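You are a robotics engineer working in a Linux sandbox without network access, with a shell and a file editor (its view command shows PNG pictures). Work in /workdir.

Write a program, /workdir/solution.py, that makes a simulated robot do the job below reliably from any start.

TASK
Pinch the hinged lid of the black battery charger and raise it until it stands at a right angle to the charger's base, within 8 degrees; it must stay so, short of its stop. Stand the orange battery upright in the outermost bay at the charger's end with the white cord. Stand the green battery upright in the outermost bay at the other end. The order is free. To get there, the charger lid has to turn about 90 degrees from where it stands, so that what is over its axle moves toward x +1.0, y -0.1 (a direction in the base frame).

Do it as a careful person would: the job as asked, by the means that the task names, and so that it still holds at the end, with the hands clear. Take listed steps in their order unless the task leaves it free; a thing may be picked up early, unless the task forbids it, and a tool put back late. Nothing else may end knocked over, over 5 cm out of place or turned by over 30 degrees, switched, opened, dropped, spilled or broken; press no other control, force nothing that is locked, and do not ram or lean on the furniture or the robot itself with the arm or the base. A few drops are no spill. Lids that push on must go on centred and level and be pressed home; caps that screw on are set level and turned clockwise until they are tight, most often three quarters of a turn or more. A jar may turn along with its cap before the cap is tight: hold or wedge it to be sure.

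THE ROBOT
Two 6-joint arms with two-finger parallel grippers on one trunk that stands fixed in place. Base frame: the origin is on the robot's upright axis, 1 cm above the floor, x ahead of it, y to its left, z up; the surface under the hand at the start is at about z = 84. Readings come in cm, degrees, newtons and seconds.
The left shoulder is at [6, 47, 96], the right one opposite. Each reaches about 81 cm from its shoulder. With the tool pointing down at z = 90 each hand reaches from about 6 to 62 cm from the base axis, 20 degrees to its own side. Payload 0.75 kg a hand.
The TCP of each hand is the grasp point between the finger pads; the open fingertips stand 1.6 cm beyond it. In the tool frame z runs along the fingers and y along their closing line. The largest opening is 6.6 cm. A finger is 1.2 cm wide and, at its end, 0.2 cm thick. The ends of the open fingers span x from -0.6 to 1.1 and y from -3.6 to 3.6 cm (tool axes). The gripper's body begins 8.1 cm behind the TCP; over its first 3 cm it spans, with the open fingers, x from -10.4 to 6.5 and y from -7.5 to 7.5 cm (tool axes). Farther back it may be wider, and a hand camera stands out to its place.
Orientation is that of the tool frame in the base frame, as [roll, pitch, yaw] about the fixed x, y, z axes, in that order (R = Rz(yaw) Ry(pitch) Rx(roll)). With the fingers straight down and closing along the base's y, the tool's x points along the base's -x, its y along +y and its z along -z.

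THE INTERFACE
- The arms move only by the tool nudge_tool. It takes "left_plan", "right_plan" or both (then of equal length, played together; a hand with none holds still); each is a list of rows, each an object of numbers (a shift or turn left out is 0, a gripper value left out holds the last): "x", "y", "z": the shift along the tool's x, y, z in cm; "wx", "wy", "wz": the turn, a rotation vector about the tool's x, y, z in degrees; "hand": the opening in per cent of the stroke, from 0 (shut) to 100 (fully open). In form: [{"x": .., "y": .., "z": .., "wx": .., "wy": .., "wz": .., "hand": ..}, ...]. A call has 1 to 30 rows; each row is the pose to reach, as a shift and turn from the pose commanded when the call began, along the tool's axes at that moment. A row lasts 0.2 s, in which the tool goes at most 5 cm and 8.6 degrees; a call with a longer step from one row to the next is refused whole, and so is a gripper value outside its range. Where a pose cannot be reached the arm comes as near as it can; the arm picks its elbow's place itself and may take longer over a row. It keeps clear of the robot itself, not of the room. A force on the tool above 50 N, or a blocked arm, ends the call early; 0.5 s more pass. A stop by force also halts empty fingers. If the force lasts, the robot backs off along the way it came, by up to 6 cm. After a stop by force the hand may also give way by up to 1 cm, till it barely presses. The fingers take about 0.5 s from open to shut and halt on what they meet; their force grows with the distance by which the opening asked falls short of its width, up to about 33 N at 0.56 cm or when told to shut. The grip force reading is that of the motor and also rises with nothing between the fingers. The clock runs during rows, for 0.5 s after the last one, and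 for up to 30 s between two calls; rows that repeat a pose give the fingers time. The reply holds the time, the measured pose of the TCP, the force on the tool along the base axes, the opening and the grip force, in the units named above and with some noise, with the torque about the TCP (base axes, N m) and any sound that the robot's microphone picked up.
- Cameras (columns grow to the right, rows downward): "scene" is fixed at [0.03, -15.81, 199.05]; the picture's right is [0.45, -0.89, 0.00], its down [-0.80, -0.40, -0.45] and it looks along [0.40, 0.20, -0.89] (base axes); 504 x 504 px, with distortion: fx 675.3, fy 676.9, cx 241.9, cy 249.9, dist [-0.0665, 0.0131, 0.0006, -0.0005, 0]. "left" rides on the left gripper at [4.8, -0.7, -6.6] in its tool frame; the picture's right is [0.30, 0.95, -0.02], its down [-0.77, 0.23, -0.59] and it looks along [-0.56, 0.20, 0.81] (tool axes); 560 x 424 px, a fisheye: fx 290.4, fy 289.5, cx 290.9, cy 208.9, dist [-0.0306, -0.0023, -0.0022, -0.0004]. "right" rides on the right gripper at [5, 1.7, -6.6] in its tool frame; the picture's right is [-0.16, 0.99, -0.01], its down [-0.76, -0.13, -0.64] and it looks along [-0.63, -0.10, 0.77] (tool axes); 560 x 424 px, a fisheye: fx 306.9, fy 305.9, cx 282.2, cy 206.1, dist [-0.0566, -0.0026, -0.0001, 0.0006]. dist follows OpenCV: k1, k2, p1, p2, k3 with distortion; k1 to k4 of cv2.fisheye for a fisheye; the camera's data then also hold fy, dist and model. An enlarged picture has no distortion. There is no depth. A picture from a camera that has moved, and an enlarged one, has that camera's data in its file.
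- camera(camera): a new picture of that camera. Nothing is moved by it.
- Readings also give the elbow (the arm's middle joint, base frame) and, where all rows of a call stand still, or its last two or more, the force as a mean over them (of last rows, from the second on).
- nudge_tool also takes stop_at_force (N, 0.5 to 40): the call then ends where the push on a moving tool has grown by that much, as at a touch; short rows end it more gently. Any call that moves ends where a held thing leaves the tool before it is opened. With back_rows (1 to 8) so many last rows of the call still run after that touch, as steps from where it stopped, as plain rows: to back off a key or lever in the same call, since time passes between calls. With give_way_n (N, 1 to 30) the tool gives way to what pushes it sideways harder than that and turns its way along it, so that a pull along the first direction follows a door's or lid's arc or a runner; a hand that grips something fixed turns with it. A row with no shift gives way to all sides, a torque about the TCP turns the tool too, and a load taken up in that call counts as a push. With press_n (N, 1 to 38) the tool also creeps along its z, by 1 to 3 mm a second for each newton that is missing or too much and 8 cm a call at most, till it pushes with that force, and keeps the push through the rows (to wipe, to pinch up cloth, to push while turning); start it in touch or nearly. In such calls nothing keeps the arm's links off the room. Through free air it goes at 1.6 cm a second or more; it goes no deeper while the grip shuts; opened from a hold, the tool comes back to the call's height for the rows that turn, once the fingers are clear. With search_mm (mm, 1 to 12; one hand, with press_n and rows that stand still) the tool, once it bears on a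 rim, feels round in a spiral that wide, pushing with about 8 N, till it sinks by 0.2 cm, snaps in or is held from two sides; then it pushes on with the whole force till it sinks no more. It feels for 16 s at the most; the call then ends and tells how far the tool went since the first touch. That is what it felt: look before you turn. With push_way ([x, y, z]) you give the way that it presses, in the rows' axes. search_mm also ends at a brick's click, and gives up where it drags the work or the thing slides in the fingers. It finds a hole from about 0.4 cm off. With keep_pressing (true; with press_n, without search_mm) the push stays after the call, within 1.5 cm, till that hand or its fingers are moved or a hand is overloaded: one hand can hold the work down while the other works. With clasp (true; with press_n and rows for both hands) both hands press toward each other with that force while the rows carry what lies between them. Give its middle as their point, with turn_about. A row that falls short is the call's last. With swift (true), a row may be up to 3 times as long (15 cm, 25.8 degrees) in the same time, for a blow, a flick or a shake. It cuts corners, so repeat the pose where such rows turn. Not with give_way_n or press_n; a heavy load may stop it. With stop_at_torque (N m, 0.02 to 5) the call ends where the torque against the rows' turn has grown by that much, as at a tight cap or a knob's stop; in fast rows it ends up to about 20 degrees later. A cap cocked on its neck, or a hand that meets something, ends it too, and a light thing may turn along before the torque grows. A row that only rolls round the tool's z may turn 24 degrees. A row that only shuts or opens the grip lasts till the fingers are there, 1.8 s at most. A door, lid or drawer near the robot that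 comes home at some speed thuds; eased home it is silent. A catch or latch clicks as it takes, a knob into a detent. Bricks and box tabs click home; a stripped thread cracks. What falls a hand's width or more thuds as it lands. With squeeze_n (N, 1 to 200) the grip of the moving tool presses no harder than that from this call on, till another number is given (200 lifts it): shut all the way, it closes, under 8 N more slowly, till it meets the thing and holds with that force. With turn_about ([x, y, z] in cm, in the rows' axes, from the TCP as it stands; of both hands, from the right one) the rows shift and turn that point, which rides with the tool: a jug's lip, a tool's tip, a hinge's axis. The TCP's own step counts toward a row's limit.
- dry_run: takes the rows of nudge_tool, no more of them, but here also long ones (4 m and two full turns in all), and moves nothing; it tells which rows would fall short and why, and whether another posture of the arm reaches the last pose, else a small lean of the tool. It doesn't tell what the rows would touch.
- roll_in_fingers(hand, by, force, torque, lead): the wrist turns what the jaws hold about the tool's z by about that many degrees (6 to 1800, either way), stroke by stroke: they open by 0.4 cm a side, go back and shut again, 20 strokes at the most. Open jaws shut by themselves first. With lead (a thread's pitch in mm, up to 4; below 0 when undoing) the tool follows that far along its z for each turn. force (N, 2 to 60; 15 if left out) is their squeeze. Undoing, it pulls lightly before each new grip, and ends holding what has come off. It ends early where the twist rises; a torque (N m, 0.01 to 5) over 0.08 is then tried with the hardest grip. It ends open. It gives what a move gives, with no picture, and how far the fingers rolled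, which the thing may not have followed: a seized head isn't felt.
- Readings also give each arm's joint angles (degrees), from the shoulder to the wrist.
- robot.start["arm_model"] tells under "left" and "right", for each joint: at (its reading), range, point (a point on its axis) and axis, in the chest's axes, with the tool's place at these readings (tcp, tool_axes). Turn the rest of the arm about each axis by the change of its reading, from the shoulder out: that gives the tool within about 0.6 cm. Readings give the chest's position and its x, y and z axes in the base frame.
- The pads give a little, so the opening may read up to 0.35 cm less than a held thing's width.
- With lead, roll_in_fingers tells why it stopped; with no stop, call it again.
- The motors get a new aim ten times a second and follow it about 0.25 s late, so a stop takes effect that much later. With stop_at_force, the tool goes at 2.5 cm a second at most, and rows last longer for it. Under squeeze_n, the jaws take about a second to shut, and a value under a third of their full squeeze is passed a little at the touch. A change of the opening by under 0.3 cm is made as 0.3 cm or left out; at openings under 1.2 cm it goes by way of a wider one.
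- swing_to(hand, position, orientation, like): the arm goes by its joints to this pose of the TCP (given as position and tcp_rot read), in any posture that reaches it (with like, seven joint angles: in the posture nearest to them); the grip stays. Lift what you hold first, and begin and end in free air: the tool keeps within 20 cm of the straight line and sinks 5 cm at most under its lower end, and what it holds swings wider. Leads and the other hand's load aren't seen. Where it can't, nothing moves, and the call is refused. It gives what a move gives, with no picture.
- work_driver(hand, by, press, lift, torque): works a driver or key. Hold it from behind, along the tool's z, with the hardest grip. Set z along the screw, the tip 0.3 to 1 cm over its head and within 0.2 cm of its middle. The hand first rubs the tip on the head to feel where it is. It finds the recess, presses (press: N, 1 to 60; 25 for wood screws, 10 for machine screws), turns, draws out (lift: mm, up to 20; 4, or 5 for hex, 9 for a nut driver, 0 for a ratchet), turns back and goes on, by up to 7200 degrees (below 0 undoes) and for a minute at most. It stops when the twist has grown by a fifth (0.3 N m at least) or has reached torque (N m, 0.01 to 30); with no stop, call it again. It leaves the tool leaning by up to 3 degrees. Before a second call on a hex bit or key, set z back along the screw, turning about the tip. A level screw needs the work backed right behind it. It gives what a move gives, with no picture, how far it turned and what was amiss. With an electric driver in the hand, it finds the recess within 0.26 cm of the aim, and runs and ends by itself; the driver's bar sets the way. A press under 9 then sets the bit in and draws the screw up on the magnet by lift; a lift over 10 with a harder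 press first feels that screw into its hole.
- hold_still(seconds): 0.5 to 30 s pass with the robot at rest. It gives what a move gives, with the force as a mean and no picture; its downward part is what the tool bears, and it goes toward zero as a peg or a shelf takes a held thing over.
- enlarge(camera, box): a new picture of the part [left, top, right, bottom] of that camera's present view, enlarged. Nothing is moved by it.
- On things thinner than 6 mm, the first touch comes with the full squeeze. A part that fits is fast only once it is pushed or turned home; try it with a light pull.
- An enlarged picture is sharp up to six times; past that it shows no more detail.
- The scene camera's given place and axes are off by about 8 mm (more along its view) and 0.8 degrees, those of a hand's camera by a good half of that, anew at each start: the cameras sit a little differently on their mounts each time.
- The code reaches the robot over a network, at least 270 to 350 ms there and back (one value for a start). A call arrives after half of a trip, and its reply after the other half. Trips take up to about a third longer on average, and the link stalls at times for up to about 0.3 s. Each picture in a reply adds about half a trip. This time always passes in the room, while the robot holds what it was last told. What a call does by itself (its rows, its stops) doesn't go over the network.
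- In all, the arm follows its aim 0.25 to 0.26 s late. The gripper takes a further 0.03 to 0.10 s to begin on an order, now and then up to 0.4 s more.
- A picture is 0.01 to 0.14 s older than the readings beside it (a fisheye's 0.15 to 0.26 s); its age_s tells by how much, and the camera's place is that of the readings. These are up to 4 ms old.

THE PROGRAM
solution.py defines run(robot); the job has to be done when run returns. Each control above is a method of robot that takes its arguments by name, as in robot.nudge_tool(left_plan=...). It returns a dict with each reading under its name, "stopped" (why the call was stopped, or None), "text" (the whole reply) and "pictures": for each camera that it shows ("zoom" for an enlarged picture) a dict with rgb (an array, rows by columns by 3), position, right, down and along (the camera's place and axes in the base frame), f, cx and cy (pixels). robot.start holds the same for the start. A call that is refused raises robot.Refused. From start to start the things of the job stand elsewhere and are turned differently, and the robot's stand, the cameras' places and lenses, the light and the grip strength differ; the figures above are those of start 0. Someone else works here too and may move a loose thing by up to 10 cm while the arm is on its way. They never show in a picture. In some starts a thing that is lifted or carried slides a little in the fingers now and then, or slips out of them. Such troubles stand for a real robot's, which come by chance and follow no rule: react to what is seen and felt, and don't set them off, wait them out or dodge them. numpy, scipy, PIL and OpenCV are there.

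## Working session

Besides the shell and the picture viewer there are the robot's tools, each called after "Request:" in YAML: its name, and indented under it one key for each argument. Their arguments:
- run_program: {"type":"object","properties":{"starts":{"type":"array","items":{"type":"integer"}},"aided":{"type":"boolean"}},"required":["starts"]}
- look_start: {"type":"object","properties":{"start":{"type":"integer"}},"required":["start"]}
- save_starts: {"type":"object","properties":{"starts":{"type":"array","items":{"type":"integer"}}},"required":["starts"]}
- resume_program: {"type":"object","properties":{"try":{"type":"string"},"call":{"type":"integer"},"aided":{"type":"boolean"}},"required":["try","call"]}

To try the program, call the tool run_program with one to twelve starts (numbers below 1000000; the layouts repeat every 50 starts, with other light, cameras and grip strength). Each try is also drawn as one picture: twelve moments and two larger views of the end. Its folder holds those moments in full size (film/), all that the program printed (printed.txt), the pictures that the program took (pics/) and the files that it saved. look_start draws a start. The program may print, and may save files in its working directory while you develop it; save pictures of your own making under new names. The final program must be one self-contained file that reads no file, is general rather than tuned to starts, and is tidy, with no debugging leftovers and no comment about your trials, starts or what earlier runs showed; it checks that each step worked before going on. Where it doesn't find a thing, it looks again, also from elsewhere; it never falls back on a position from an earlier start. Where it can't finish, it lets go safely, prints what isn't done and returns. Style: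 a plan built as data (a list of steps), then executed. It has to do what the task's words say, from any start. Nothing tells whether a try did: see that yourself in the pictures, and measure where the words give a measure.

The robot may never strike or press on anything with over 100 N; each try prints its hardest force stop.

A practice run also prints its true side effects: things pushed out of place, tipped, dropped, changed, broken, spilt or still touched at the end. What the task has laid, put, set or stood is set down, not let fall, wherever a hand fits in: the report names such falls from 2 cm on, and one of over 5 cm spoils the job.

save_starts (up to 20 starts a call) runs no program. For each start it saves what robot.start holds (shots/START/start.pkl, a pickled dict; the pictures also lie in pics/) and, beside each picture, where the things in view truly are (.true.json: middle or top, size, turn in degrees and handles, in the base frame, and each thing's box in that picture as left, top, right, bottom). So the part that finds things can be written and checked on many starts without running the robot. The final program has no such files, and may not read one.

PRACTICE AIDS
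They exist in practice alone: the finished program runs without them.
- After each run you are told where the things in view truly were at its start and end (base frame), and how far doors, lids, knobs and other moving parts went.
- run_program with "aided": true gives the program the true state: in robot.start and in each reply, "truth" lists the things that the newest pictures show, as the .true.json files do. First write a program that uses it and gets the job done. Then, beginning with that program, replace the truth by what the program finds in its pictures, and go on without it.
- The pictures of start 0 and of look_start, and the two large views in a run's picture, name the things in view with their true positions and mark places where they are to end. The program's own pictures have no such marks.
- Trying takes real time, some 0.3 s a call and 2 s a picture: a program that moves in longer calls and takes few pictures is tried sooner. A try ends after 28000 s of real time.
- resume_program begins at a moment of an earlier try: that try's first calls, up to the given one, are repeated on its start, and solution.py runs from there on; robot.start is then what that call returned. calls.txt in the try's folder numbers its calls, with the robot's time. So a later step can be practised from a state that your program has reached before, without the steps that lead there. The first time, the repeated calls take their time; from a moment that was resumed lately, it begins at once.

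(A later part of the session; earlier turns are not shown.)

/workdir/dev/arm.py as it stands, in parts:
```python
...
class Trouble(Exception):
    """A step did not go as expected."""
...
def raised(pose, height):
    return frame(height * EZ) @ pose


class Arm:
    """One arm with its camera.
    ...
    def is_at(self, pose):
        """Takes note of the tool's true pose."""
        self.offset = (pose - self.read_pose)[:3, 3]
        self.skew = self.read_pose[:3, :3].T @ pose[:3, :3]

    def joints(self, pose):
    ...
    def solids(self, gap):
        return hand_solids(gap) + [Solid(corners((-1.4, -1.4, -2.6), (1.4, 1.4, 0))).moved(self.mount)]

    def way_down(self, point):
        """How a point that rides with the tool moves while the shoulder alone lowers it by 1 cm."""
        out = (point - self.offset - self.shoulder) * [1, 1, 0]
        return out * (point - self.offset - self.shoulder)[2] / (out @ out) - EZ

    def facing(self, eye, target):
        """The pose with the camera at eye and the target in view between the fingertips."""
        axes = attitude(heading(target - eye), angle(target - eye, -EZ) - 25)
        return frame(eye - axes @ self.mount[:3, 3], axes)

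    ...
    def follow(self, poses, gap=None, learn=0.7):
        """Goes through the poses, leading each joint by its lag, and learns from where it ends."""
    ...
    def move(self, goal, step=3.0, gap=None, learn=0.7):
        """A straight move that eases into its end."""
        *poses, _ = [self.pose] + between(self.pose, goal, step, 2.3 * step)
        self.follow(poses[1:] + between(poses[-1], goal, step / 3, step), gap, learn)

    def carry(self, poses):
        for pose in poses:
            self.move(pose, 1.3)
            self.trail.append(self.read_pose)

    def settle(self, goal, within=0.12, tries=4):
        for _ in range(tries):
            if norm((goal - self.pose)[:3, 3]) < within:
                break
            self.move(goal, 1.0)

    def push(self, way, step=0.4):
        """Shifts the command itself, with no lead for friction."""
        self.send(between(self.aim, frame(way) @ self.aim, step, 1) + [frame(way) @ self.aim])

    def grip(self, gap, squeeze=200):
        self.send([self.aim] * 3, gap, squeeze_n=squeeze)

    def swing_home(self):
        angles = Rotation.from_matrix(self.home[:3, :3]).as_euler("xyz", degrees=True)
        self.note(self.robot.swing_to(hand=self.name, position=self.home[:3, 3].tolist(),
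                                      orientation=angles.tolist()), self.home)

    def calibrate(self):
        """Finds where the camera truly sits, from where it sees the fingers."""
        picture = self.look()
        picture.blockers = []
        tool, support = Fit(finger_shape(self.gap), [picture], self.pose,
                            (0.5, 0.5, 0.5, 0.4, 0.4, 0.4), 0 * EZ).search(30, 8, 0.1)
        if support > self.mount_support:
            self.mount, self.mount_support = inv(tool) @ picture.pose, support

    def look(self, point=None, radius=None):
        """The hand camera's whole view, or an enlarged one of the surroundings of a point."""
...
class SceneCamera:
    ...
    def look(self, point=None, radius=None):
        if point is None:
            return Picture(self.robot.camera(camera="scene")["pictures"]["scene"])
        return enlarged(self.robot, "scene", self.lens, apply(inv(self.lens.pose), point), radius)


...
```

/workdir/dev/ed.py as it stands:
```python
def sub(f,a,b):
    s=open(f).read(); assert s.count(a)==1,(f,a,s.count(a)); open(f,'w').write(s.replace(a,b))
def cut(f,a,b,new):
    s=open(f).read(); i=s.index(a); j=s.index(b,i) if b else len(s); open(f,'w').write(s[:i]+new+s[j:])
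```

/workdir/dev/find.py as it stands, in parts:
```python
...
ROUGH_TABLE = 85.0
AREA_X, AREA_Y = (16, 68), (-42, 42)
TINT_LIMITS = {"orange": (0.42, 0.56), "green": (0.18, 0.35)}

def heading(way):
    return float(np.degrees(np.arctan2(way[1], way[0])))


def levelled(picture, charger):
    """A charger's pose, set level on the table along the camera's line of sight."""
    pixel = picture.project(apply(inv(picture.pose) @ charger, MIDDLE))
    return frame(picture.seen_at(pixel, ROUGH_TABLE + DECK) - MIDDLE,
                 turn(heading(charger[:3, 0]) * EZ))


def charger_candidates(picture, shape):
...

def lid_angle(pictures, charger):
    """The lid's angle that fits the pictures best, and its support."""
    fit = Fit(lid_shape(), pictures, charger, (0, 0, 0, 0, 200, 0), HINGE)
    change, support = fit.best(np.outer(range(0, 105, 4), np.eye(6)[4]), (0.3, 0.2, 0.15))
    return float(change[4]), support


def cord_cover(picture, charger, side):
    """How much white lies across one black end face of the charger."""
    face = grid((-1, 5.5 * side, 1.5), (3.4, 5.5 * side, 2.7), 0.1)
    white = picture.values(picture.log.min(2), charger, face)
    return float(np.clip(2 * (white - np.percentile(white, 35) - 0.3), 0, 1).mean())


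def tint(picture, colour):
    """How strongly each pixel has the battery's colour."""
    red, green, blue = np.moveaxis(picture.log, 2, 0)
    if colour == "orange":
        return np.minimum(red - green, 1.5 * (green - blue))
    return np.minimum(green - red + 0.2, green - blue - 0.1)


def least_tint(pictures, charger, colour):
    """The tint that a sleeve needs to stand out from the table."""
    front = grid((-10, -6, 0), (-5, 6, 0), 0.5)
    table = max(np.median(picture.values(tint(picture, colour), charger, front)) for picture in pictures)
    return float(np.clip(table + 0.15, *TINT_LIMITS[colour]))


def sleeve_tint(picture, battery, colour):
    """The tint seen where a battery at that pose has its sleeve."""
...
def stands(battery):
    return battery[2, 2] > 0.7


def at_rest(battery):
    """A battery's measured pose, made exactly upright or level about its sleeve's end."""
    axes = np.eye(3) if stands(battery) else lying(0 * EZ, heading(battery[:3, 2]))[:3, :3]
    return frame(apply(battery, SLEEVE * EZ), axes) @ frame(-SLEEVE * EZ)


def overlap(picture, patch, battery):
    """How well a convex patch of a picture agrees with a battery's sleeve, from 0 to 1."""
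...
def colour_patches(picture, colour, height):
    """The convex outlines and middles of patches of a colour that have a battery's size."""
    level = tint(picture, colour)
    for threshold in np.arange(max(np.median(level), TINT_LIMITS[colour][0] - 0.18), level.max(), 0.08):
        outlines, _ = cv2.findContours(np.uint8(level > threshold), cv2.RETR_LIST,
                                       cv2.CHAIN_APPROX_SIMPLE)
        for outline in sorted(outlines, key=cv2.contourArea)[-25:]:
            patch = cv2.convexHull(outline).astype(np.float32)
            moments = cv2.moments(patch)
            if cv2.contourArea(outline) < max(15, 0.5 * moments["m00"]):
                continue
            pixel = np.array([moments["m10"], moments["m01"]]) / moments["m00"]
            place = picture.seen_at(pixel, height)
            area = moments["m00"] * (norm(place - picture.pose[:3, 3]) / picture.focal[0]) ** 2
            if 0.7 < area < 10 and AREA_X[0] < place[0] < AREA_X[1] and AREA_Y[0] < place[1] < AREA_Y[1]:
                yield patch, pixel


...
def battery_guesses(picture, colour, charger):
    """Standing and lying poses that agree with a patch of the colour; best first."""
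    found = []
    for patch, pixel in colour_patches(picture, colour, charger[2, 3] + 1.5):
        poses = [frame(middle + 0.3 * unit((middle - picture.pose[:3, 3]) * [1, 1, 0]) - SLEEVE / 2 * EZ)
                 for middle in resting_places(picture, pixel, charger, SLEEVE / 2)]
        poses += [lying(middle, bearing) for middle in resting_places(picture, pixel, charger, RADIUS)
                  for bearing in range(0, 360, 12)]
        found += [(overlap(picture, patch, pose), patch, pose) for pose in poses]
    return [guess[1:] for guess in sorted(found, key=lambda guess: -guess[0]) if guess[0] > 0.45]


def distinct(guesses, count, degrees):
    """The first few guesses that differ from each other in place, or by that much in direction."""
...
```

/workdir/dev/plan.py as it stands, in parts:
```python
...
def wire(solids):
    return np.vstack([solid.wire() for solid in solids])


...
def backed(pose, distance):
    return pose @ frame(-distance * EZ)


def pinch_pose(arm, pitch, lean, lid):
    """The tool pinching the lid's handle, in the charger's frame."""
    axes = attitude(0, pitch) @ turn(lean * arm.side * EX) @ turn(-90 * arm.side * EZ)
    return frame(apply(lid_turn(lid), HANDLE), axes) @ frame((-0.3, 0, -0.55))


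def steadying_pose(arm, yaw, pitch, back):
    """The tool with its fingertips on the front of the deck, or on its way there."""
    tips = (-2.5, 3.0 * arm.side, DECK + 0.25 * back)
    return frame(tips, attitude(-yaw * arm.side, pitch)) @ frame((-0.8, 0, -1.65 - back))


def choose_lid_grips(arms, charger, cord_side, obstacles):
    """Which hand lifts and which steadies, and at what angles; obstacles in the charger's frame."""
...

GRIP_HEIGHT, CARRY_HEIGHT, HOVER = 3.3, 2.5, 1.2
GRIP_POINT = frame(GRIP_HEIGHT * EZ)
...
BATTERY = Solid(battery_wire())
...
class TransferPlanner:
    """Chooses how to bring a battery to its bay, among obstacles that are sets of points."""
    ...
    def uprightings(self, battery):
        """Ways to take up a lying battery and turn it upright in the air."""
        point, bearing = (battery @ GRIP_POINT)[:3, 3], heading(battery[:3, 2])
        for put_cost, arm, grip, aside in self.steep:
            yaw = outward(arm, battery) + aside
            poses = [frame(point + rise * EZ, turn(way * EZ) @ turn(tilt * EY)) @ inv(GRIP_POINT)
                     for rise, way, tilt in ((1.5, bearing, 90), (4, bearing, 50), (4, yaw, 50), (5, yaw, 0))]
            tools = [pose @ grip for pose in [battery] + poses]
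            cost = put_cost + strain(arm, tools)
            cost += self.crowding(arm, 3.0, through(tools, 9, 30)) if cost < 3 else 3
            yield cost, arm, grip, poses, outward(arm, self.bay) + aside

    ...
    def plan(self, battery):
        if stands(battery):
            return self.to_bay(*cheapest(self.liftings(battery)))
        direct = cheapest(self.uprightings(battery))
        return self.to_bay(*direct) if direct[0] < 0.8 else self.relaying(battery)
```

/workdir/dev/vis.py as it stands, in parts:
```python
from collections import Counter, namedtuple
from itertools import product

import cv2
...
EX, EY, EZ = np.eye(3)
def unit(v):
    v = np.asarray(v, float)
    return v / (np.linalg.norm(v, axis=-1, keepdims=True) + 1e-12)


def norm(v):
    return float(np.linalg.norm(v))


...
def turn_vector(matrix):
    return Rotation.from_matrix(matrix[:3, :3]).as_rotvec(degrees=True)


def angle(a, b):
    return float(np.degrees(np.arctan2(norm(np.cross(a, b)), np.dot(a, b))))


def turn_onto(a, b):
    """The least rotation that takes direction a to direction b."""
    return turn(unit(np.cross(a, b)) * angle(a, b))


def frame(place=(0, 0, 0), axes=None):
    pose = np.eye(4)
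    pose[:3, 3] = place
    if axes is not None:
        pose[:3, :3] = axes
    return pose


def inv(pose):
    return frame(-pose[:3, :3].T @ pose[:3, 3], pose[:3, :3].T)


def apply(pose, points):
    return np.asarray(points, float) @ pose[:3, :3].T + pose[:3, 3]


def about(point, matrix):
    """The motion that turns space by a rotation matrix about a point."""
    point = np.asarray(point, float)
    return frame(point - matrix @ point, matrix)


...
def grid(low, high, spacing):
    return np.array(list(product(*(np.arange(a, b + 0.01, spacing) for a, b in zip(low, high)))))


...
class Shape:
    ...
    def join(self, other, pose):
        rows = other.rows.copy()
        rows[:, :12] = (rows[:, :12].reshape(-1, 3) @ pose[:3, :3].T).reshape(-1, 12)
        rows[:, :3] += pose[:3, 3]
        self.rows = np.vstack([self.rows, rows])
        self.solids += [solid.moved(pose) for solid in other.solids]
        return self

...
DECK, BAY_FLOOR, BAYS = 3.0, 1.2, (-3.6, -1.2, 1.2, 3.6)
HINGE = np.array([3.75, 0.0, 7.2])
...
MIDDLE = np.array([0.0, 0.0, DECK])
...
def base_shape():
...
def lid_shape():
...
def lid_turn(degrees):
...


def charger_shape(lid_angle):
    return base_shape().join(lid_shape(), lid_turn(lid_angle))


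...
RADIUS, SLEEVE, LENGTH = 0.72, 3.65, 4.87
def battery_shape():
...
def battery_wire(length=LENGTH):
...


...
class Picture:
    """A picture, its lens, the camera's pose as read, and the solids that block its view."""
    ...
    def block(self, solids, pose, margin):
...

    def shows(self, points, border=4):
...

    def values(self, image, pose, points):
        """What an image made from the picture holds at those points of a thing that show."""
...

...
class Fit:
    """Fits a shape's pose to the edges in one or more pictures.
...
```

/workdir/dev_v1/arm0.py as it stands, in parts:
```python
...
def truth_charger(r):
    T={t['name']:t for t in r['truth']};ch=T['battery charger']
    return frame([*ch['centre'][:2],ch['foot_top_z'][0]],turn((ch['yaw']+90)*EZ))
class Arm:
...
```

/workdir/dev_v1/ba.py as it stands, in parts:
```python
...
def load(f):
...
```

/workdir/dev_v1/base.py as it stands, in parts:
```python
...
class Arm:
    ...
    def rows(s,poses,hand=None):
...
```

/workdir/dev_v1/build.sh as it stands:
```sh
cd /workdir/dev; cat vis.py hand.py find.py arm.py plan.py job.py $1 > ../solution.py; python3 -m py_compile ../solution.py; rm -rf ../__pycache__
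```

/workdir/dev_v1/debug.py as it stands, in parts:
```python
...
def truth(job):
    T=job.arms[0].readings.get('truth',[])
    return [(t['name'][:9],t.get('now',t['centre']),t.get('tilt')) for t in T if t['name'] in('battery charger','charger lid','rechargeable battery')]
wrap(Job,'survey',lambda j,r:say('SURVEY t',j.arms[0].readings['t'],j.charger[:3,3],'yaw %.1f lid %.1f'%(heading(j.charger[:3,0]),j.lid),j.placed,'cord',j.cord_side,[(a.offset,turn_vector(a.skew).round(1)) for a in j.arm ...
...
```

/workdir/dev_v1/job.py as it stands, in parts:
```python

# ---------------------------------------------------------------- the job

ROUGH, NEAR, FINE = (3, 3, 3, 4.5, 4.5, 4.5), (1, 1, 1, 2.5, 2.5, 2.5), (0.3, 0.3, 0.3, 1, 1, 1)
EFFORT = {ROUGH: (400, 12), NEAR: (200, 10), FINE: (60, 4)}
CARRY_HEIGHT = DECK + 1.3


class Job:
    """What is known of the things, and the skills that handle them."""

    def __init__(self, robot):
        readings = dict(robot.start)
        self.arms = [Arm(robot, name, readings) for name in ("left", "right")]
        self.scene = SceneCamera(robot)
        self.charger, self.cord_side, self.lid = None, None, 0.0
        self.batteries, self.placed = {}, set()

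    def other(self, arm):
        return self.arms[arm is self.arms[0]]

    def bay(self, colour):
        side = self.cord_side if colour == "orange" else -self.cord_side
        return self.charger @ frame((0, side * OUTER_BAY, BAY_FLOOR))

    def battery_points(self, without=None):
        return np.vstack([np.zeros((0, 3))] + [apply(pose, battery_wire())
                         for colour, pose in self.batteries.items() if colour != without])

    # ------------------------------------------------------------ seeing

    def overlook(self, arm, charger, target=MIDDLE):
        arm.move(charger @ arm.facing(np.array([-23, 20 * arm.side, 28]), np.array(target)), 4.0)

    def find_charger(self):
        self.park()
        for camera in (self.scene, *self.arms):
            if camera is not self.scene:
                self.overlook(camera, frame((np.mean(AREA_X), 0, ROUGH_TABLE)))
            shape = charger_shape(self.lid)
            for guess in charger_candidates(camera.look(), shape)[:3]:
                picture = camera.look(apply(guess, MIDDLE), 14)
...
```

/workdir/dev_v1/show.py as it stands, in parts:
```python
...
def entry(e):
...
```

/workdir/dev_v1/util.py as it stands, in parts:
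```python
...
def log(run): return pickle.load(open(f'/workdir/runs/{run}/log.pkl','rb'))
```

```bash
cd /workdir/dev && python3 - <<'E'
from ed import *
sub('plan.py','GRIP_HEIGHT, CARRY_HEIGHT, HOVER = 3.3, 2.5, 1.2','GRIP_HEIGHT, CARRY_HEIGHT, HOVER = 3.3, 2.9, 1.2')
sub('plan.py','(5, yaw, 0)','(5.3, yaw, 0)')
sub('vis.py','from itertools import product\n','from contextlib import suppress\nfrom itertools import product\n')
cut('find.py','def lid_angle(','def cord_cover(','''def lid_angle(pictures, charger):
    """The lid's angle that fits the pictures best."""
    fit = Fit(lid_shape(), pictures, charger, (0, 0, 0, 0, 200, 0), HINGE)
    return float(fit.best(np.outer(range(0, 105, 4), np.eye(6)[4]), (0.3, 0.2, 0.15))[0][4])


def fit_charger(picture, expected, lid, spread):
    """The charger's pose in a picture, or None. Tries a wider search, and the lid as it is seen."""
    pose = expected
    for trial in (spread, ROUGH, NEAR):
        pose, support = Fit(charger_shape(lid), [picture], expected if trial == ROUGH else pose,
                            trial, MIDDLE).search(*EFFORT[trial])
        if support > 0.43:
            return pose
        if trial == ROUGH and lid is not None:
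            lid = lid_angle([picture], pose)
    return None


''')
sub('vis.py','''def charger_shape(lid_angle):
    return base_shape().join(lid_shape(), lid_turn(lid_angle))''','''def charger_shape(lid):
    """The charger with its lid at an angle, or with None its base alone."""
    return base_shape() if lid is None else base_shape().join(lid_shape(), lid_turn(lid))''')
sub('find.py','''TINT_LIMITS =''','''ROUGH, NEAR, FINE = (3, 3, 3, 4.5, 4.5, 4.5), (1, 1, 1, 2.5, 2.5, 3.5), (0.3, 0.3, 0.3, 1, 1, 1)
EFFORT = {ROUGH: (400, 12), NEAR: (200, 10), FINE: (60, 4)}
TINT_LIMITS =''')
sub('find.py','''    """The convex outlines and middles of patches of a colour that have a battery's size."""
    level = tint(picture, colour)
    for threshold in np.arange(max(np.median(level), TINT_LIMITS[colour][0] - 0.18), level.max(), 0.08):''','''    """The convex outlines, middles and strengths of patches of a colour that have a battery's size."""
    level = tint(picture, colour)
    ground = max(np.median(level), TINT_LIMITS[colour][0] - 0.18)
    for threshold in np.arange(ground, level.max(), 0.08):''')
sub('find.py','                yield patch, pixel\n','                yield patch, pixel, np.clip(level[int(pixel[1]), int(pixel[0])] - ground, 0, 0.35)\n')
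sub('find.py','for patch, pixel in colour_patches','for patch, pixel, strength in colour_patches')
sub('find.py','''        found += [(overlap(picture, patch, pose), patch, pose) for pose in poses]
    return [guess[1:] for guess in sorted(found, key=lambda guess: -guess[0]) if guess[0] > 0.45]''','''        found += [(overlap(picture, patch, pose) + strength, patch, pose) for pose in poses]
    return [guess[1:] for guess in sorted(found, key=lambda guess: -guess[0]) if guess[0] > 0.65]''')
open('job.py','w').write('''

# ---------------------------------------------------------------- the job

OVERLOOK, SIDE_VIEW = (-23, 20, 28), (-12, 24, 22)


class Job:
    """What is known of the things, and the skills that handle them.

    The charger's pose anchors all other poses: a hand learns where it is by looking at it.
    """

    def __init__(self, robot):
        readings = dict(robot.start)
        self.arms = [Arm(robot, name, readings) for name in ("left", "right")]
        self.scene = SceneCamera(robot)
        self.troubles = (Trouble, robot.Refused)
        self.charger, self.cord_side, self.lid = None, None, 0.0
        self.batteries, self.seats, self.least_tint = {}, {}, {}

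    def other(self, arm):
        return self.arms[arm is self.arms[0]]

    def bay(self, colour):
        side = self.cord_side if colour == "orange" else -self.cord_side
        return self.charger @ frame((0, side * BAYS[-1], BAY_FLOOR))

    def battery_points(self, without=None):
        return np.vstack([np.zeros((0, 3))] + [apply(pose, battery_wire())
                         for colour, pose in self.batteries.items() if colour != without])

    def obstacles(self, colour):
        """The charger's base, its posts and lid, the plug and what lies behind, the other battery."""
        case = np.vstack([wire(charger_shape(self.lid).solids),
                          apply(lid_turn(self.lid), lid_shape().rows[::4, :3])])
        behind = np.vstack([grid((1, 7, 0), (7, 13, 4.5), 1.5) * [1, self.cord_side, 1],
                            grid((7, -36, 0), (7, 36, 8), 2)])
        parts = case[case[:, 2] <= DECK], case[case[:, 2] > DECK], behind
        return [apply(self.charger, part) for part in parts] + [self.battery_points(colour)]

    # ------------------------------------------------------------ seeing

    def overlook(self, arm, charger, target=MIDDLE, eye=OVERLOOK):
        mirror = np.array([1, arm.side, 1])
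        arm.move(charger @ arm.facing(mirror * eye, mirror * target), 4.0)

    def find_charger(self):
        for arm in self.arms:
            arm.is_at(arm.read_pose)
        self.park()
        for camera in (self.scene, *self.arms):
            if camera is not self.scene:
                self.overlook(camera, frame((np.mean(AREA_X), 0, ROUGH_TABLE)))
            for guess in charger_candidates(camera.look(), charger_shape(self.lid))[:3]:
                picture = camera.look(apply(guess, MIDDLE), 14)
                pose = fit_charger(picture, guess, self.lid, NEAR)
                if pose is not None:
                    self.charger = levelled(picture, pose)
                    return
        raise Trouble("the charger is not in view")

    def sight(self, arm, spread, battery=None):
        """Looks at the charger, and a battery near it, to learn where the hand truly is."""
        if battery is None:
            picture = arm.look(apply(self.charger, (0, 0, 4 + self.lid / 45)), 10)
        else:
            ends = apply(self.charger, (-1, 0, 2)), apply(battery, 1.5 * EZ)
            picture = arm.look(np.mean(ends, axis=0), 6 + norm(ends[1] - ends[0]) / 2)
        other = self.other(arm)
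        picture.block(other.solids(other.gap), other.pose, 0.25)
        hands = picture.blockers
        for pose in self.batteries.values():
            picture.block([BATTERY], pose, 0.1)
        pose = fit_charger(picture, self.charger, self.lid if battery is None else None, spread)
        tool = None if pose is None else self.charger @ inv(pose) @ arm.pose
        if tool is None or norm((tool - arm.read_pose)[:, 3]) > 5.5:
            raise Trouble("the charger is not where it was")
        arm.is_at(tool)
        picture.pose, picture.blockers = arm.pose @ arm.mount, hands
        return picture

    def view_charger(self, eye=OVERLOOK):
        for arm in self.arms:
            self.overlook(arm, self.charger, eye=eye)
            arm.calibrate()
        return [self.sight(arm, ROUGH) for arm in self.arms]

    def find_cord(self, pictures):
        """Tells at which end the white cord crosses the charger's case."""
        def leftward(views):
            return sum(arm.side * cord_cover(view, self.charger, arm.side)
                       for arm, view in zip(self.arms, views))

        evidence = leftward(pictures)
        if abs(evidence) < 0.07:
            evidence += leftward(self.view_charger(SIDE_VIEW))
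        self.cord_side = 1 if evidence > 0 else -1

    def survey(self):
        """Finds the charger, the angle of its lid, and which batteries stand in its bays."""
        pictures = None
        if self.charger is not None:
            with suppress(Trouble):
                pictures = self.view_charger()
        if pictures is None:
            self.find_charger()
            pictures = self.view_charger()
        self.lid = lid_angle(pictures, self.charger)
        if self.cord_side is None:
            self.find_cord(pictures)
        for picture in pictures:
            picture.block(charger_shape(self.lid).solids, self.charger, 0.03)
        self.least_tint = {colour: least_tint(pictures, self.charger, colour) for colour in TINT_LIMITS}
        fits = [Fit(battery_shape(), pictures, self.charger @ frame((0, y, BAY_FLOOR)),
                    (0.1, 0.1, 0.5, 3, 3, 0), EZ).search(30, 4, 0.1) for y in BAYS]
        self.seats = {colour: pose for pose, support in sorted(fits, key=lambda fit: fit[1])
                      for colour in TINT_LIMITS
                      if support > 0.4 and self.has_colour(pictures, pose, colour)}
        self.batteries.update({colour: at_rest(pose) for colour, pose in self.seats.items()})

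    def has_colour(self, pictures, battery, colour):
        return max(sleeve_tint(picture, battery, colour) for picture in pictures) > self.least_tint[colour]

    def lookouts(self, side):
        """Brings the cameras, one after the other, to where they see the table; yields their views."""
        arms = sorted(self.arms, key=lambda arm: -arm.side * side)
        for targets, aside in (((MIDDLE, (-15, 13, 0)), 13), (((0, 22, 0), (-15, 28, 0)), 32)):
            for arm, target in product(arms, targets):
                self.overlook(arm, self.charger, target)
                yield arm, arm.look()
            self.park()
            for arm in arms:
                yield self.scene, self.scene.look(apply(self.charger, (-7, aside * arm.side, 0)), 20)

    def find_battery(self, colour):
        """Looks where the battery was last seen, and then all over the table."""
        if colour in self.seats:
            return True
        last = [self.batteries.pop(colour)] if colour in self.batteries else []
        best = 0.0
        for camera, view in self.lookouts(((last + [self.bay(colour)])[0] - self.charger)[1, 3]):
            guesses = [(None, pose) for pose in last if view.shows(apply(inv(view.pose) @ pose, [EZ]))[0]]
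            for _, guess in distinct(guesses + battery_guesses(view, colour, self.charger), 3, 180):
                picture = camera.look(apply(guess, SLEEVE / 2 * EZ), 5)
                for score, pose in batteries_in(picture, colour, self.charger, self.least_tint[colour]):
                    if score > best:
                        best, self.batteries[colour] = score, pose
                if best > 0.68:
                    return True
        return best > 0

    def fit_battery(self, colour, pictures, spreads):
        """The battery's pose in close pictures; a wider search counts only if it fits clearly better."""
        best, needed = None, 0.38
        for spread in spreads:
            pose, support = Fit(battery_shape(), pictures, self.batteries[colour], spread,
                                GRIP_HEIGHT * EZ).search(200, 10, 0.1)
            if support > needed and self.has_colour(pictures, pose, colour):
                best, needed = pose, support + 0.05
        if best is None:
            raise Trouble(f"the {colour} battery is not where it was")
        return best

    # ------------------------------------------------------------ the lid

    def lid_is_upright(self):
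        return abs(self.lid - 90) < 4.5

    def raise_lid(self):
        """One hand steadies the light charger while the other pinches the lid and swings it up."""
        for colour in TINT_LIMITS:
            self.find_battery(colour)
        lifter, lift, holder, hold = choose_lid_grips(
            self.arms, self.charger, self.cord_side, apply(inv(self.charger), self.battery_points()))
        self.overlook(lifter, self.charger)

        def steadying(back):
            return self.charger @ steadying_pose(holder, *hold, back)

        clear = holder.facing((raised(steadying(8), 6) @ holder.mount)[:3, 3],
                              apply(self.charger, 2 * MIDDLE))
        holder.move(clear)
        self.sight(holder, ROUGH)
        holder.move(steadying(3), 1.5)
        self.sight(holder, NEAR)
        holder.grip(0, 20)
        holder.move(raised(steadying(0), 0.4), 0.8)
        holder.settle(raised(steadying(0), 0.4), 0.2)
        holder.move(steadying(0), 0.5, learn=0)
        press = 2.0 * (0.55 * unit((holder.shoulder - self.charger[:3, 3]) * [1, 1, 0]) - EZ)
        holder.push(press)
        self.swing_lid(lifter, lift)
        holder.push(-press)
        holder.move(steadying(3), 1.0)
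        holder.move(clear, gap=Arm.STROKE)

    def swing_lid(self, arm, angles):
        def pinching(lid, back=0):
            return self.charger @ backed(pinch_pose(arm, *angles, lid), back)

        self.sight(arm, NEAR)
        arm.move(pinching(self.lid, 6), gap=4.5)
        self.sight(arm, ROUGH)
        arm.move(pinching(self.lid, 2.5), 1.5, gap=2.2)
        self.sight(arm, FINE)
        arm.move(pinching(self.lid), 0.8)
        arm.settle(pinching(self.lid))
        arm.grip(0, 6)
        if 0.3 < arm.gap < 0.9:
            goal = 90 + 0.5 * np.sign(90 - self.lid)
            arc = np.linspace(self.lid, goal, int(abs(goal - self.lid) / 2.5) + 2)[1:]
            for part in np.array_split(arc, len(arc) // 10 + 1):
                arm.follow([pinching(lid) for lid in part], learn=0.4)
                self.lid = part[-1]
        arm.grip(2.0)
        arm.lag = Arm.LAG.copy()
        arm.move(pinching(self.lid, 3), 0.6)
        arm.move(pinching(self.lid, 9), gap=Arm.STROKE)
        self.overlook(arm, self.charger)

    # ------------------------------------------------------------ the batteries

    def is_placed(self, colour):
        return colour in self.seats and norm((self.seats[colour] - self.bay(colour))[:, 3]) < 0.5

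    def place(self, colour):
        """Stands the battery in its bay, or else lays it where the next attempt can take it up."""
        if abs(self.lid - 90) > 12:
            raise Trouble("the lid is in the way")
        if not self.find_battery(colour):
            raise Trouble(f"the {colour} battery is not in view")
        planner = TransferPlanner(self.arms, self.charger, self.bay(colour), self.obstacles(colour))
        transfer = planner.plan(self.batteries[colour])
        arm, watcher = transfer.arm, self.other(transfer.arm)
        watcher.move(watcher.home, 4.0)
        self.pick(arm, colour, transfer)
        arm.carry(transfer.way)
        if transfer.to_bay:
            self.approach(arm, colour)
            self.insert(arm, colour)
        arm.release()

    def pick(self, arm, colour, transfer):
        upright = stands(self.batteries[colour])
        opening, tilt = (4.0, 3) if upright else (transfer.width + 1.7, 6)
        arm.move(raised(backed(self.batteries[colour] @ transfer.grip, 7), 4 if upright else 12))
        for back, step, spread in ((7, 3.0, 1.2), (3, 1.5, 0.5), (0, 0.8, 0.25)):
            battery = self.batteries[colour]
            arm.move(backed(battery @ transfer.grip, back), step, gap=opening if back < 7 else None)
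            picture = arm.look(apply(battery, LENGTH / 2 * EZ), 4 + 2.5 * spread)
            picture.block(base_shape().solids, self.charger, -spread)
            seen = at_rest(self.fit_battery(colour, [picture], np.outer([1, 2], [spread] * 3 + [tilt, tilt, 0])))
            error = frame(apply(battery - seen, GRIP_HEIGHT * EZ))
            if norm(error[:3, 3]) > 3:
                raise Trouble(f"the {colour} battery has moved")
            arm.is_at(error @ arm.pose)
            self.batteries[colour] = error @ seen
        arm.settle(self.batteries[colour] @ transfer.grip)
        arm.grip(0, 30)
        if abs(arm.gap + 0.1 - transfer.width) > 0.4:
            raise Trouble(f"the fingers missed the {colour} battery")
        arm.held, arm.trail = inv(transfer.grip), [arm.read_pose]

    def approach(self, arm, colour):
        """Brings the held battery over the deck, and the other hand to watch it from the side."""
        bay, watcher = self.bay(colour), self.other(arm)
        post = bay @ watcher.facing(np.array([-9, 20 * watcher.side, 12]), 3 * EZ)
        watcher.move(raised(backed(post, 5), 5), 4.0)
        self.measure(arm, colour, ROUGH)
        self.hover(arm, bay @ frame((-2, 0, 0)))
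        watcher.move(post)
        self.measure(arm, colour, NEAR)

    def measure(self, arm, colour, spread):
        """Finds from both hands' cameras how the held battery hangs over the charger."""
        self.batteries[colour] = arm.pose @ arm.held
        pictures = [self.sight(hand, spread, arm.pose @ arm.held) for hand in (arm, self.other(arm))]
        for picture in pictures:
            picture.block(base_shape().solids, self.charger, 0.03)
        self.batteries[colour] = arm.pose @ arm.held
        self.batteries[colour] = self.fit_battery(
            colour, pictures, ((0.3, 0.3, 0.3, 5, 5, 0), (0.6, 0.6, 1.2, 14, 14, 0)))
        arm.held = inv(arm.pose) @ self.batteries[colour]

    def aim(self, arm, bay):
        foot = (arm.pose @ arm.held)[:3, 3]
        down, way = arm.way_down(foot), apply(bay, (DECK - BAY_FLOOR) * EZ) - foot
        return Aim(-way[2], way + way[2] * down, down, angle((arm.pose @ arm.held)[:3, 2], EZ))

    def hover(self, arm, bay):
        """Brings the held battery upright over a place on the deck, rising first if it hangs low."""
        if self.aim(arm, bay).height < 0.6:
            arm.move(raised(arm.pose, HOVER - self.aim(arm, bay).height), 0.5)
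        for _ in range(5):
            if self.aim(arm, bay).height < 0.6:
                arm.push(0.4 * EZ)
        battery, aim = arm.pose @ arm.held, self.aim(arm, bay)
        upright = about(battery[:3, 3], turn_onto(battery[:3, 2], EZ))
        goal = frame(aim.miss + (aim.height - 1.0) * aim.down) @ upright @ arm.pose
        if angle(goal[:3, 2], -EZ) > 78:
            raise Trouble("the battery has turned in the fingers")
        arm.move(goal, 1.0)

    def creep(self, arm, bay, level):
        """Centres the held battery by small steps and sinks it to a level, or until it lands."""
        idle, lowest = 0.0, np.inf
        for _ in range(60):
            height, miss, down, _ = self.aim(arm, bay)
            centred = norm(miss) < 0.04 + 0.2 * max(height - max(level, 0.3), 0) or height < -0.2
            if height < lowest - 0.1:
                idle, lowest = 0.0, height
            if centred and height < level or idle > 0.75:
                return
            sink = 0.15 if centred or height < 0.08 else 0.0
            idle += sink * (height < 0.2)
            sideways = 0 if norm(miss) < 0.025 else np.clip(0.7 * norm(miss), 0.04, 0.15)
            arm.push(sideways * unit(miss) + sink * down)

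    def align(self, arm, colour):
        """Brings the battery's foot just over the bay's mouth, as the cameras see it."""
        bay = self.bay(colour)
        for _ in range(4):
            aim = self.aim(arm, bay)
            if aim.height < 0.15 or norm(aim.miss) > 0.8 or aim.tilt > 2.5:
                self.hover(arm, bay)
            self.creep(arm, bay, 0.7)
            self.measure(arm, colour, FINE)
            aim = self.aim(arm, bay)
            if norm(aim.miss) < (0.07 if aim.height > -0.2 else 0.3):
                return

    def insert(self, arm, colour):
        bay = self.bay(colour)
        for _ in range(5):
            self.align(arm, colour)
            self.creep(arm, bay, -0.35)
            for _ in range(4):
                self.measure(arm, colour, FINE)
                aim = self.aim(arm, bay)
                if aim.height > -0.2 or norm(aim.miss) > 0.5:
                    break
                if aim.height < -1.2:
                    return
                arm.move(raised(arm.pose, BAY_FLOOR - DECK - aim.height), 0.4, learn=0)
        raise Trouble(f"the {colour} battery does not go into its bay")

    # ------------------------------------------------------------ getting clear

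    def take_back(self, arm):
        """Sets a held battery down where it was taken up, unless its foot is in a bay."""
        x, y, z = (inv(self.charger) @ arm.pose @ arm.held)[:3, 3]
        if abs(x) < 0.6 and abs(y) < 4.2 and z < DECK - 0.6:
            return
        origin, *way = map(arm.as_true, arm.trail)
        sunk = self.charger[2, 3] - apply(origin @ arm.held, battery_wire())[:, 2].min()
        arm.carry([raised(arm.pose, HOVER), *way[::-1], raised(origin, max(sunk, 0))])

    def let_go(self):
        for arm in sorted(self.arms, key=lambda arm: -arm.pose[2, 3]):
            with suppress(*self.troubles):
                if arm.held is not None and arm.gap > 1.0:
                    self.take_back(arm)
            with suppress(*self.troubles):
                if arm.pose[2, 3] < ROUGH_TABLE + 19:
                    arm.release()
        with suppress(*self.troubles):
            self.park()

    def park(self):
        for arm in self.arms:
            arm.swing_home()
            arm.calibrate()


Step = namedtuple("Step", "goal action check arguments attempts")

PLAN = [
    Step("raise the lid to a right angle", Job.raise_lid, Job.lid_is_upright, (), 4),
    Step("stand the orange battery in the outer bay at the cord's end",
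         Job.place, Job.is_placed, ("orange",), 8),
    Step("stand the green battery in the outer bay at the other end",
         Job.place, Job.is_placed, ("green",), 8),
]
FAILED_SURVEYS = 3


def run(robot):
    """Looks, takes the first step of the plan that is still open, and looks again."""
    job, attempts, open_steps = Job(robot), Counter(), PLAN
    while attempts[None] < FAILED_SURVEYS:
        step = None
        try:
            job.survey()
            open_steps = [step for step in PLAN if not step.check(job, *step.arguments)]
            step = next((step for step in open_steps if attempts[step] < step.attempts), None)
            if step is None:
                break
            step.action(job, *step.arguments)
        except job.troubles as trouble:
            print("Trouble:", trouble)
            job.let_go()
        attempts[step] += 1
    job.let_go()
    for step in open_steps:
        print("Not done:", step.goal)
''')
sub('job.py','''OVERLOOK, SIDE_VIEW = (-23, 20, 28), (-12, 24, 22)
''','''OVERLOOK, SIDE_VIEW = (-23, 20, 28), (-12, 24, 22)

# A held battery over a bay: its foot's height over the deck, the shift by which it would miss
# the bay's mouth on its way down, that way, and its tilt.
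Aim = namedtuple("Aim", "height miss down tilt")
''')
sub('arm.py','''    def swing_home(self):
''','''    def release(self):
        """Opens a little, draws back gently, and then opens wide."""
        self.held = None
        self.grip(self.gap + 1.2)
        self.move(raised(backed(self.pose, 2.5), 2), 0.7)
        self.move(raised(backed(self.pose, 6), 5), gap=self.STROKE)

    def swing_home(self):
        if self.pose[2, 3] < self.home[2, 3] - 3 or self.gap < self.STROKE - 0.3:
            self.move(raised(self.pose, max((self.home - self.pose)[2, 3], 0)), gap=self.STROKE)
''')
sub('arm.py','''        picture = self.look()
        picture.blockers = []''','''        if self.mount_support > 0.8:
            return
        picture = self.look()
        picture.blockers = []''')
sub('arm.py','"""Finds where the camera truly sits, from where it sees the fingers."""','"""Finds where the camera truly sits, from where it sees the fingers, unless that is known."""')
open('debug.py','w').write('''

import pickle, time, sys
np.set_printoptions(precision=2, suppress=True, linewidth=200)
LOG=[];TXT=open('trace.txt','w');STATE={}
def say(*a): print(*a,file=TXT,flush=True)
def pack(pic):
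    if not hasattr(pic,'jpg'): pic.jpg=cv2.imencode('.jpg',pic.rgb,[1,97])[1]
    return dict(jpg=pic.jpg,position=pic.pose[:3,3],right=pic.pose[:3,0],down=pic.pose[:3,1],along=pic.pose[:3,2],f=pic.focal[0],fy=pic.focal[1],cx=pic.centre[0],cy=pic.centre[1],model=pic.lens,dist=pic.dist,blockers=[(s.points,m) for s,m in pic.blockers])
_search=Fit.search
def search(self,*a):
    pose,sup=_search(self,*a)
    d=inv(self.pose)@pose
    LOG.append(dict(pics=[pack(p) for p,_ in self.views],rows=self.shape.rows.astype('f4'),solids=[s.points for s in self.shape.solids],guess=self.pose,pose=pose,sup=sup,spread=self.spread,pivot=self.pivot,args=a,by=sys._getframe(1).f_code.co_name))
    say('   fit#%d %s'%(len(LOG)-1,LOG[-1]['by']),apply(d,self.pivot)-self.pivot,turn_vector(d).round(1),'sup %.2f'%sup)
    return pose,sup
Fit.search=search
def wrap(cls,name,after):
    f=getattr(cls,name)
    def g(self,*a,**k):
        r=f(self,*a,**k);after(self,r,*a);return r
    setattr(cls,name,g)
def rel(j,b): b=inv(j.charger)@b;return '%s %s'%(b[:3,3],b[:3,2])
wrap(Job,'survey',lambda j,r:say('SURVEY t',j.arms[0].readings['t'],j.charger[:3,3],'yaw %.1f lid %.1f'%(heading(j.charger[:3,0]),j.lid),*[c+rel(j,b) for c,b in j.seats.items()],'cord',j.cord_side,np.array(list(j.least_tint.values()))) or STATE.update(job=j))
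wrap(Job,'find_battery',lambda j,r,c:say('FOUND t',j.arms[0].readings['t'],c,r and rel(j,j.batteries[c])))
wrap(Job,'pick',lambda j,r,a,*_:say('PICKED',a.name,a.gap,a.joints(a.read_pose).round(0),a.offset))
wrap(TransferPlanner,'plan',lambda p,T,b:say('PLAN',T.arm.name,'cost %.2f'%T.cost,T.width,T.to_bay,T.grip[:3,2],rel(p,T.way[-1]@inv(T.grip))))
def _m(j,r,a,c,*_):
    m=j.aim(a,j.bay(c))
    say(' MEASURE t',a.readings['t'],c,'h %.2f'%m.height,'miss',m.miss[:2].round(3)*10,'mm tilt %.1f'%m.tilt,'held',apply(a.held,GRIP_HEIGHT*EZ),a.held[:3,2],a.gap)
wrap(Job,'measure',_m)
def _s(j,r,a,*_):
    LOG[-1].update(arm=a.name,read=a.read_pose,true=a.pose,charger=j.charger,mount=a.mount,joints=a.readings[a.name+'_joint angles'],lid=j.lid)
    say('  sight',a.name,a.offset,turn_vector(a.skew).round(1))
wrap(Job,'sight',_s)
_bi=batteries_in
def batteries_in(p,c,ch,least):
    for s,b in _bi(p,c,ch,least):
        say('  cand %.2f'%s,c,(inv(ch)@b)[:3,3],b[:3,2],'tint %.2f'%sleeve_tint(p,b,c));yield s,b
_cc=cord_cover
def cord_cover(*a): r=_cc(*a);say('  cord',a[2],round(r,3));return r
_lg=Job.let_go
def lg(self):
    if sys.exc_info()[1]: say('TROUBLE t',self.arms[0].readings['t'],sys.exc_info()[1])
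    _lg(self)
Job.let_go=lg
_creep=Job.creep
def creep(self,arm,bay,level):
    path=[];push=arm.push
    def p(*a): push(*a);h,m,_,_=self.aim(arm,bay);path.append('%.1f,%.1f,%.1f'%(m[0]*10,m[1]*10,h*10))
    arm.push=p
    try: _creep(self,arm,bay,level)
    finally: del arm.push
    say('  creep',level,len(path),' '.join(path))
Job.creep=creep
_run=run
def run(robot):
    t=time.time()
    try: _run(robot)
    finally:
        j=STATE.get('job');print('lid %.1f'%j.lid if j else '','wall %d'%(time.time()-t))
        pickle.dump(LOG,open('log.pkl','wb'))
''')
E
sh build.sh debug.py; cd ..; cat > /tmp/a.py <<'E'
import sys,time; sys.path.insert(0,'/workdir/dev')
from show import *
# wrong lid guesses
for r in ('012_start21','012_start3'):
    L=log(r);S=[e for e in L if 'arm' in e and e['true'][2,3]>104][:4]
    for e in [dict(L[2],lid=0)]+S:
        p=entry(e)[1][0];out=[]
        for lid in ((45,91) if e['lid']<10 else (0,45)):
            pose=fit_charger(p,e['guess'],lid,ROUGH);out.append(None if pose is None else (round(norm((pose-e['pose'])[:,3]),2),round(lid_angle([p],pose))))
        print(r,round(e['lid']),out)
# rank of true battery in wide start pictures
ranks=Counter()
for s in range(40):
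    T=json.load(open(f'shots/{s}/pics/000_scene.true.json'))['things'];ch=[t for t in T if t['name']=='battery charger'][0];C=frame([*ch['centre'][:2],ch['foot_top_z'][0]])
    for cam in ('left','right'):
        p=Picture(load(f'shots/{s}/pics/000_{cam}.png'))
        for t in json.load(open(f'shots/{s}/pics/000_{cam}.true.json'))['things']:
            if t['name']=='rechargeable battery' and 'box' in t:
                c='green' if t['centre'][1]>ch['centre'][1]+2 else 'orange';l,tp,r,b=t['box']
                G=distinct(battery_guesses(p,c,C),6,180);k=[i for i,(q,_) in enumerate(G) if l-3<q[:,0,0].mean()<r+3 and tp-3<q[:,0,1].mean()<b+3]
                ranks[c,k[0] if k else None]+=1
                if not k or k[0]>1: print(s,cam,c,k,'steep %.0f'%angle(np.subtract(t['centre'],p.pose[:3,3]),-EZ),t['box'],end='; ')
print(ranks)
E
python3 /tmp/a.py
```

```text
012_start21 0 [(0.21, 15), (0.04, 0)]
012_start21 0 [(0.08, 2), (0.26, 4)]
012_start21 0 [(0.2, 2), (0.17, 2)]
012_start21 91 [(0.06, 90), (0.11, 92)]
012_start21 91 [(0.24, 89), (0.26, 91)]
012_start3 0 [(2.05, 45), (0.23, 0)]
012_start3 0 [(0.07, 1), (0.03, 0)]
012_start3 0 [(0.14, 2), (0.11, 1)]
012_start3 91 [(0.21, 93), (0.26, 93)]
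012_start3 91 [(0.29, 94), (0.23, 94)]
3 left orange [] steep 30 [117, -17, 157, 8]; 3 right green [] steep 47 [508, -39, 563, 7]; 19 left green [2] steep 10 [203, 34, 226, 54]; 20 left green [] steep 14 [271, 67, 292, 92]; 20 left orange [] steep 51 [-27, 121, -1, 150]; 23 right green [] steep 44 [451, 144, 464, 151]; 26 left orange [] steep 37 [64, -31, 112, 6]; 28 left green [2] steep 11 [296, 40, 317, 60]; 30 left green [] steep 7 [258, 14, 278, 29]; 38 right green [] steep 48 [477, 192, 487, 199]; Counter({('orange', 0): 70, ('green', 0): 67, ('green', None): 5, ('orange', 1): 4, ('orange', None): 3, ('green', 2): 2, ('green', 1): 1})
```

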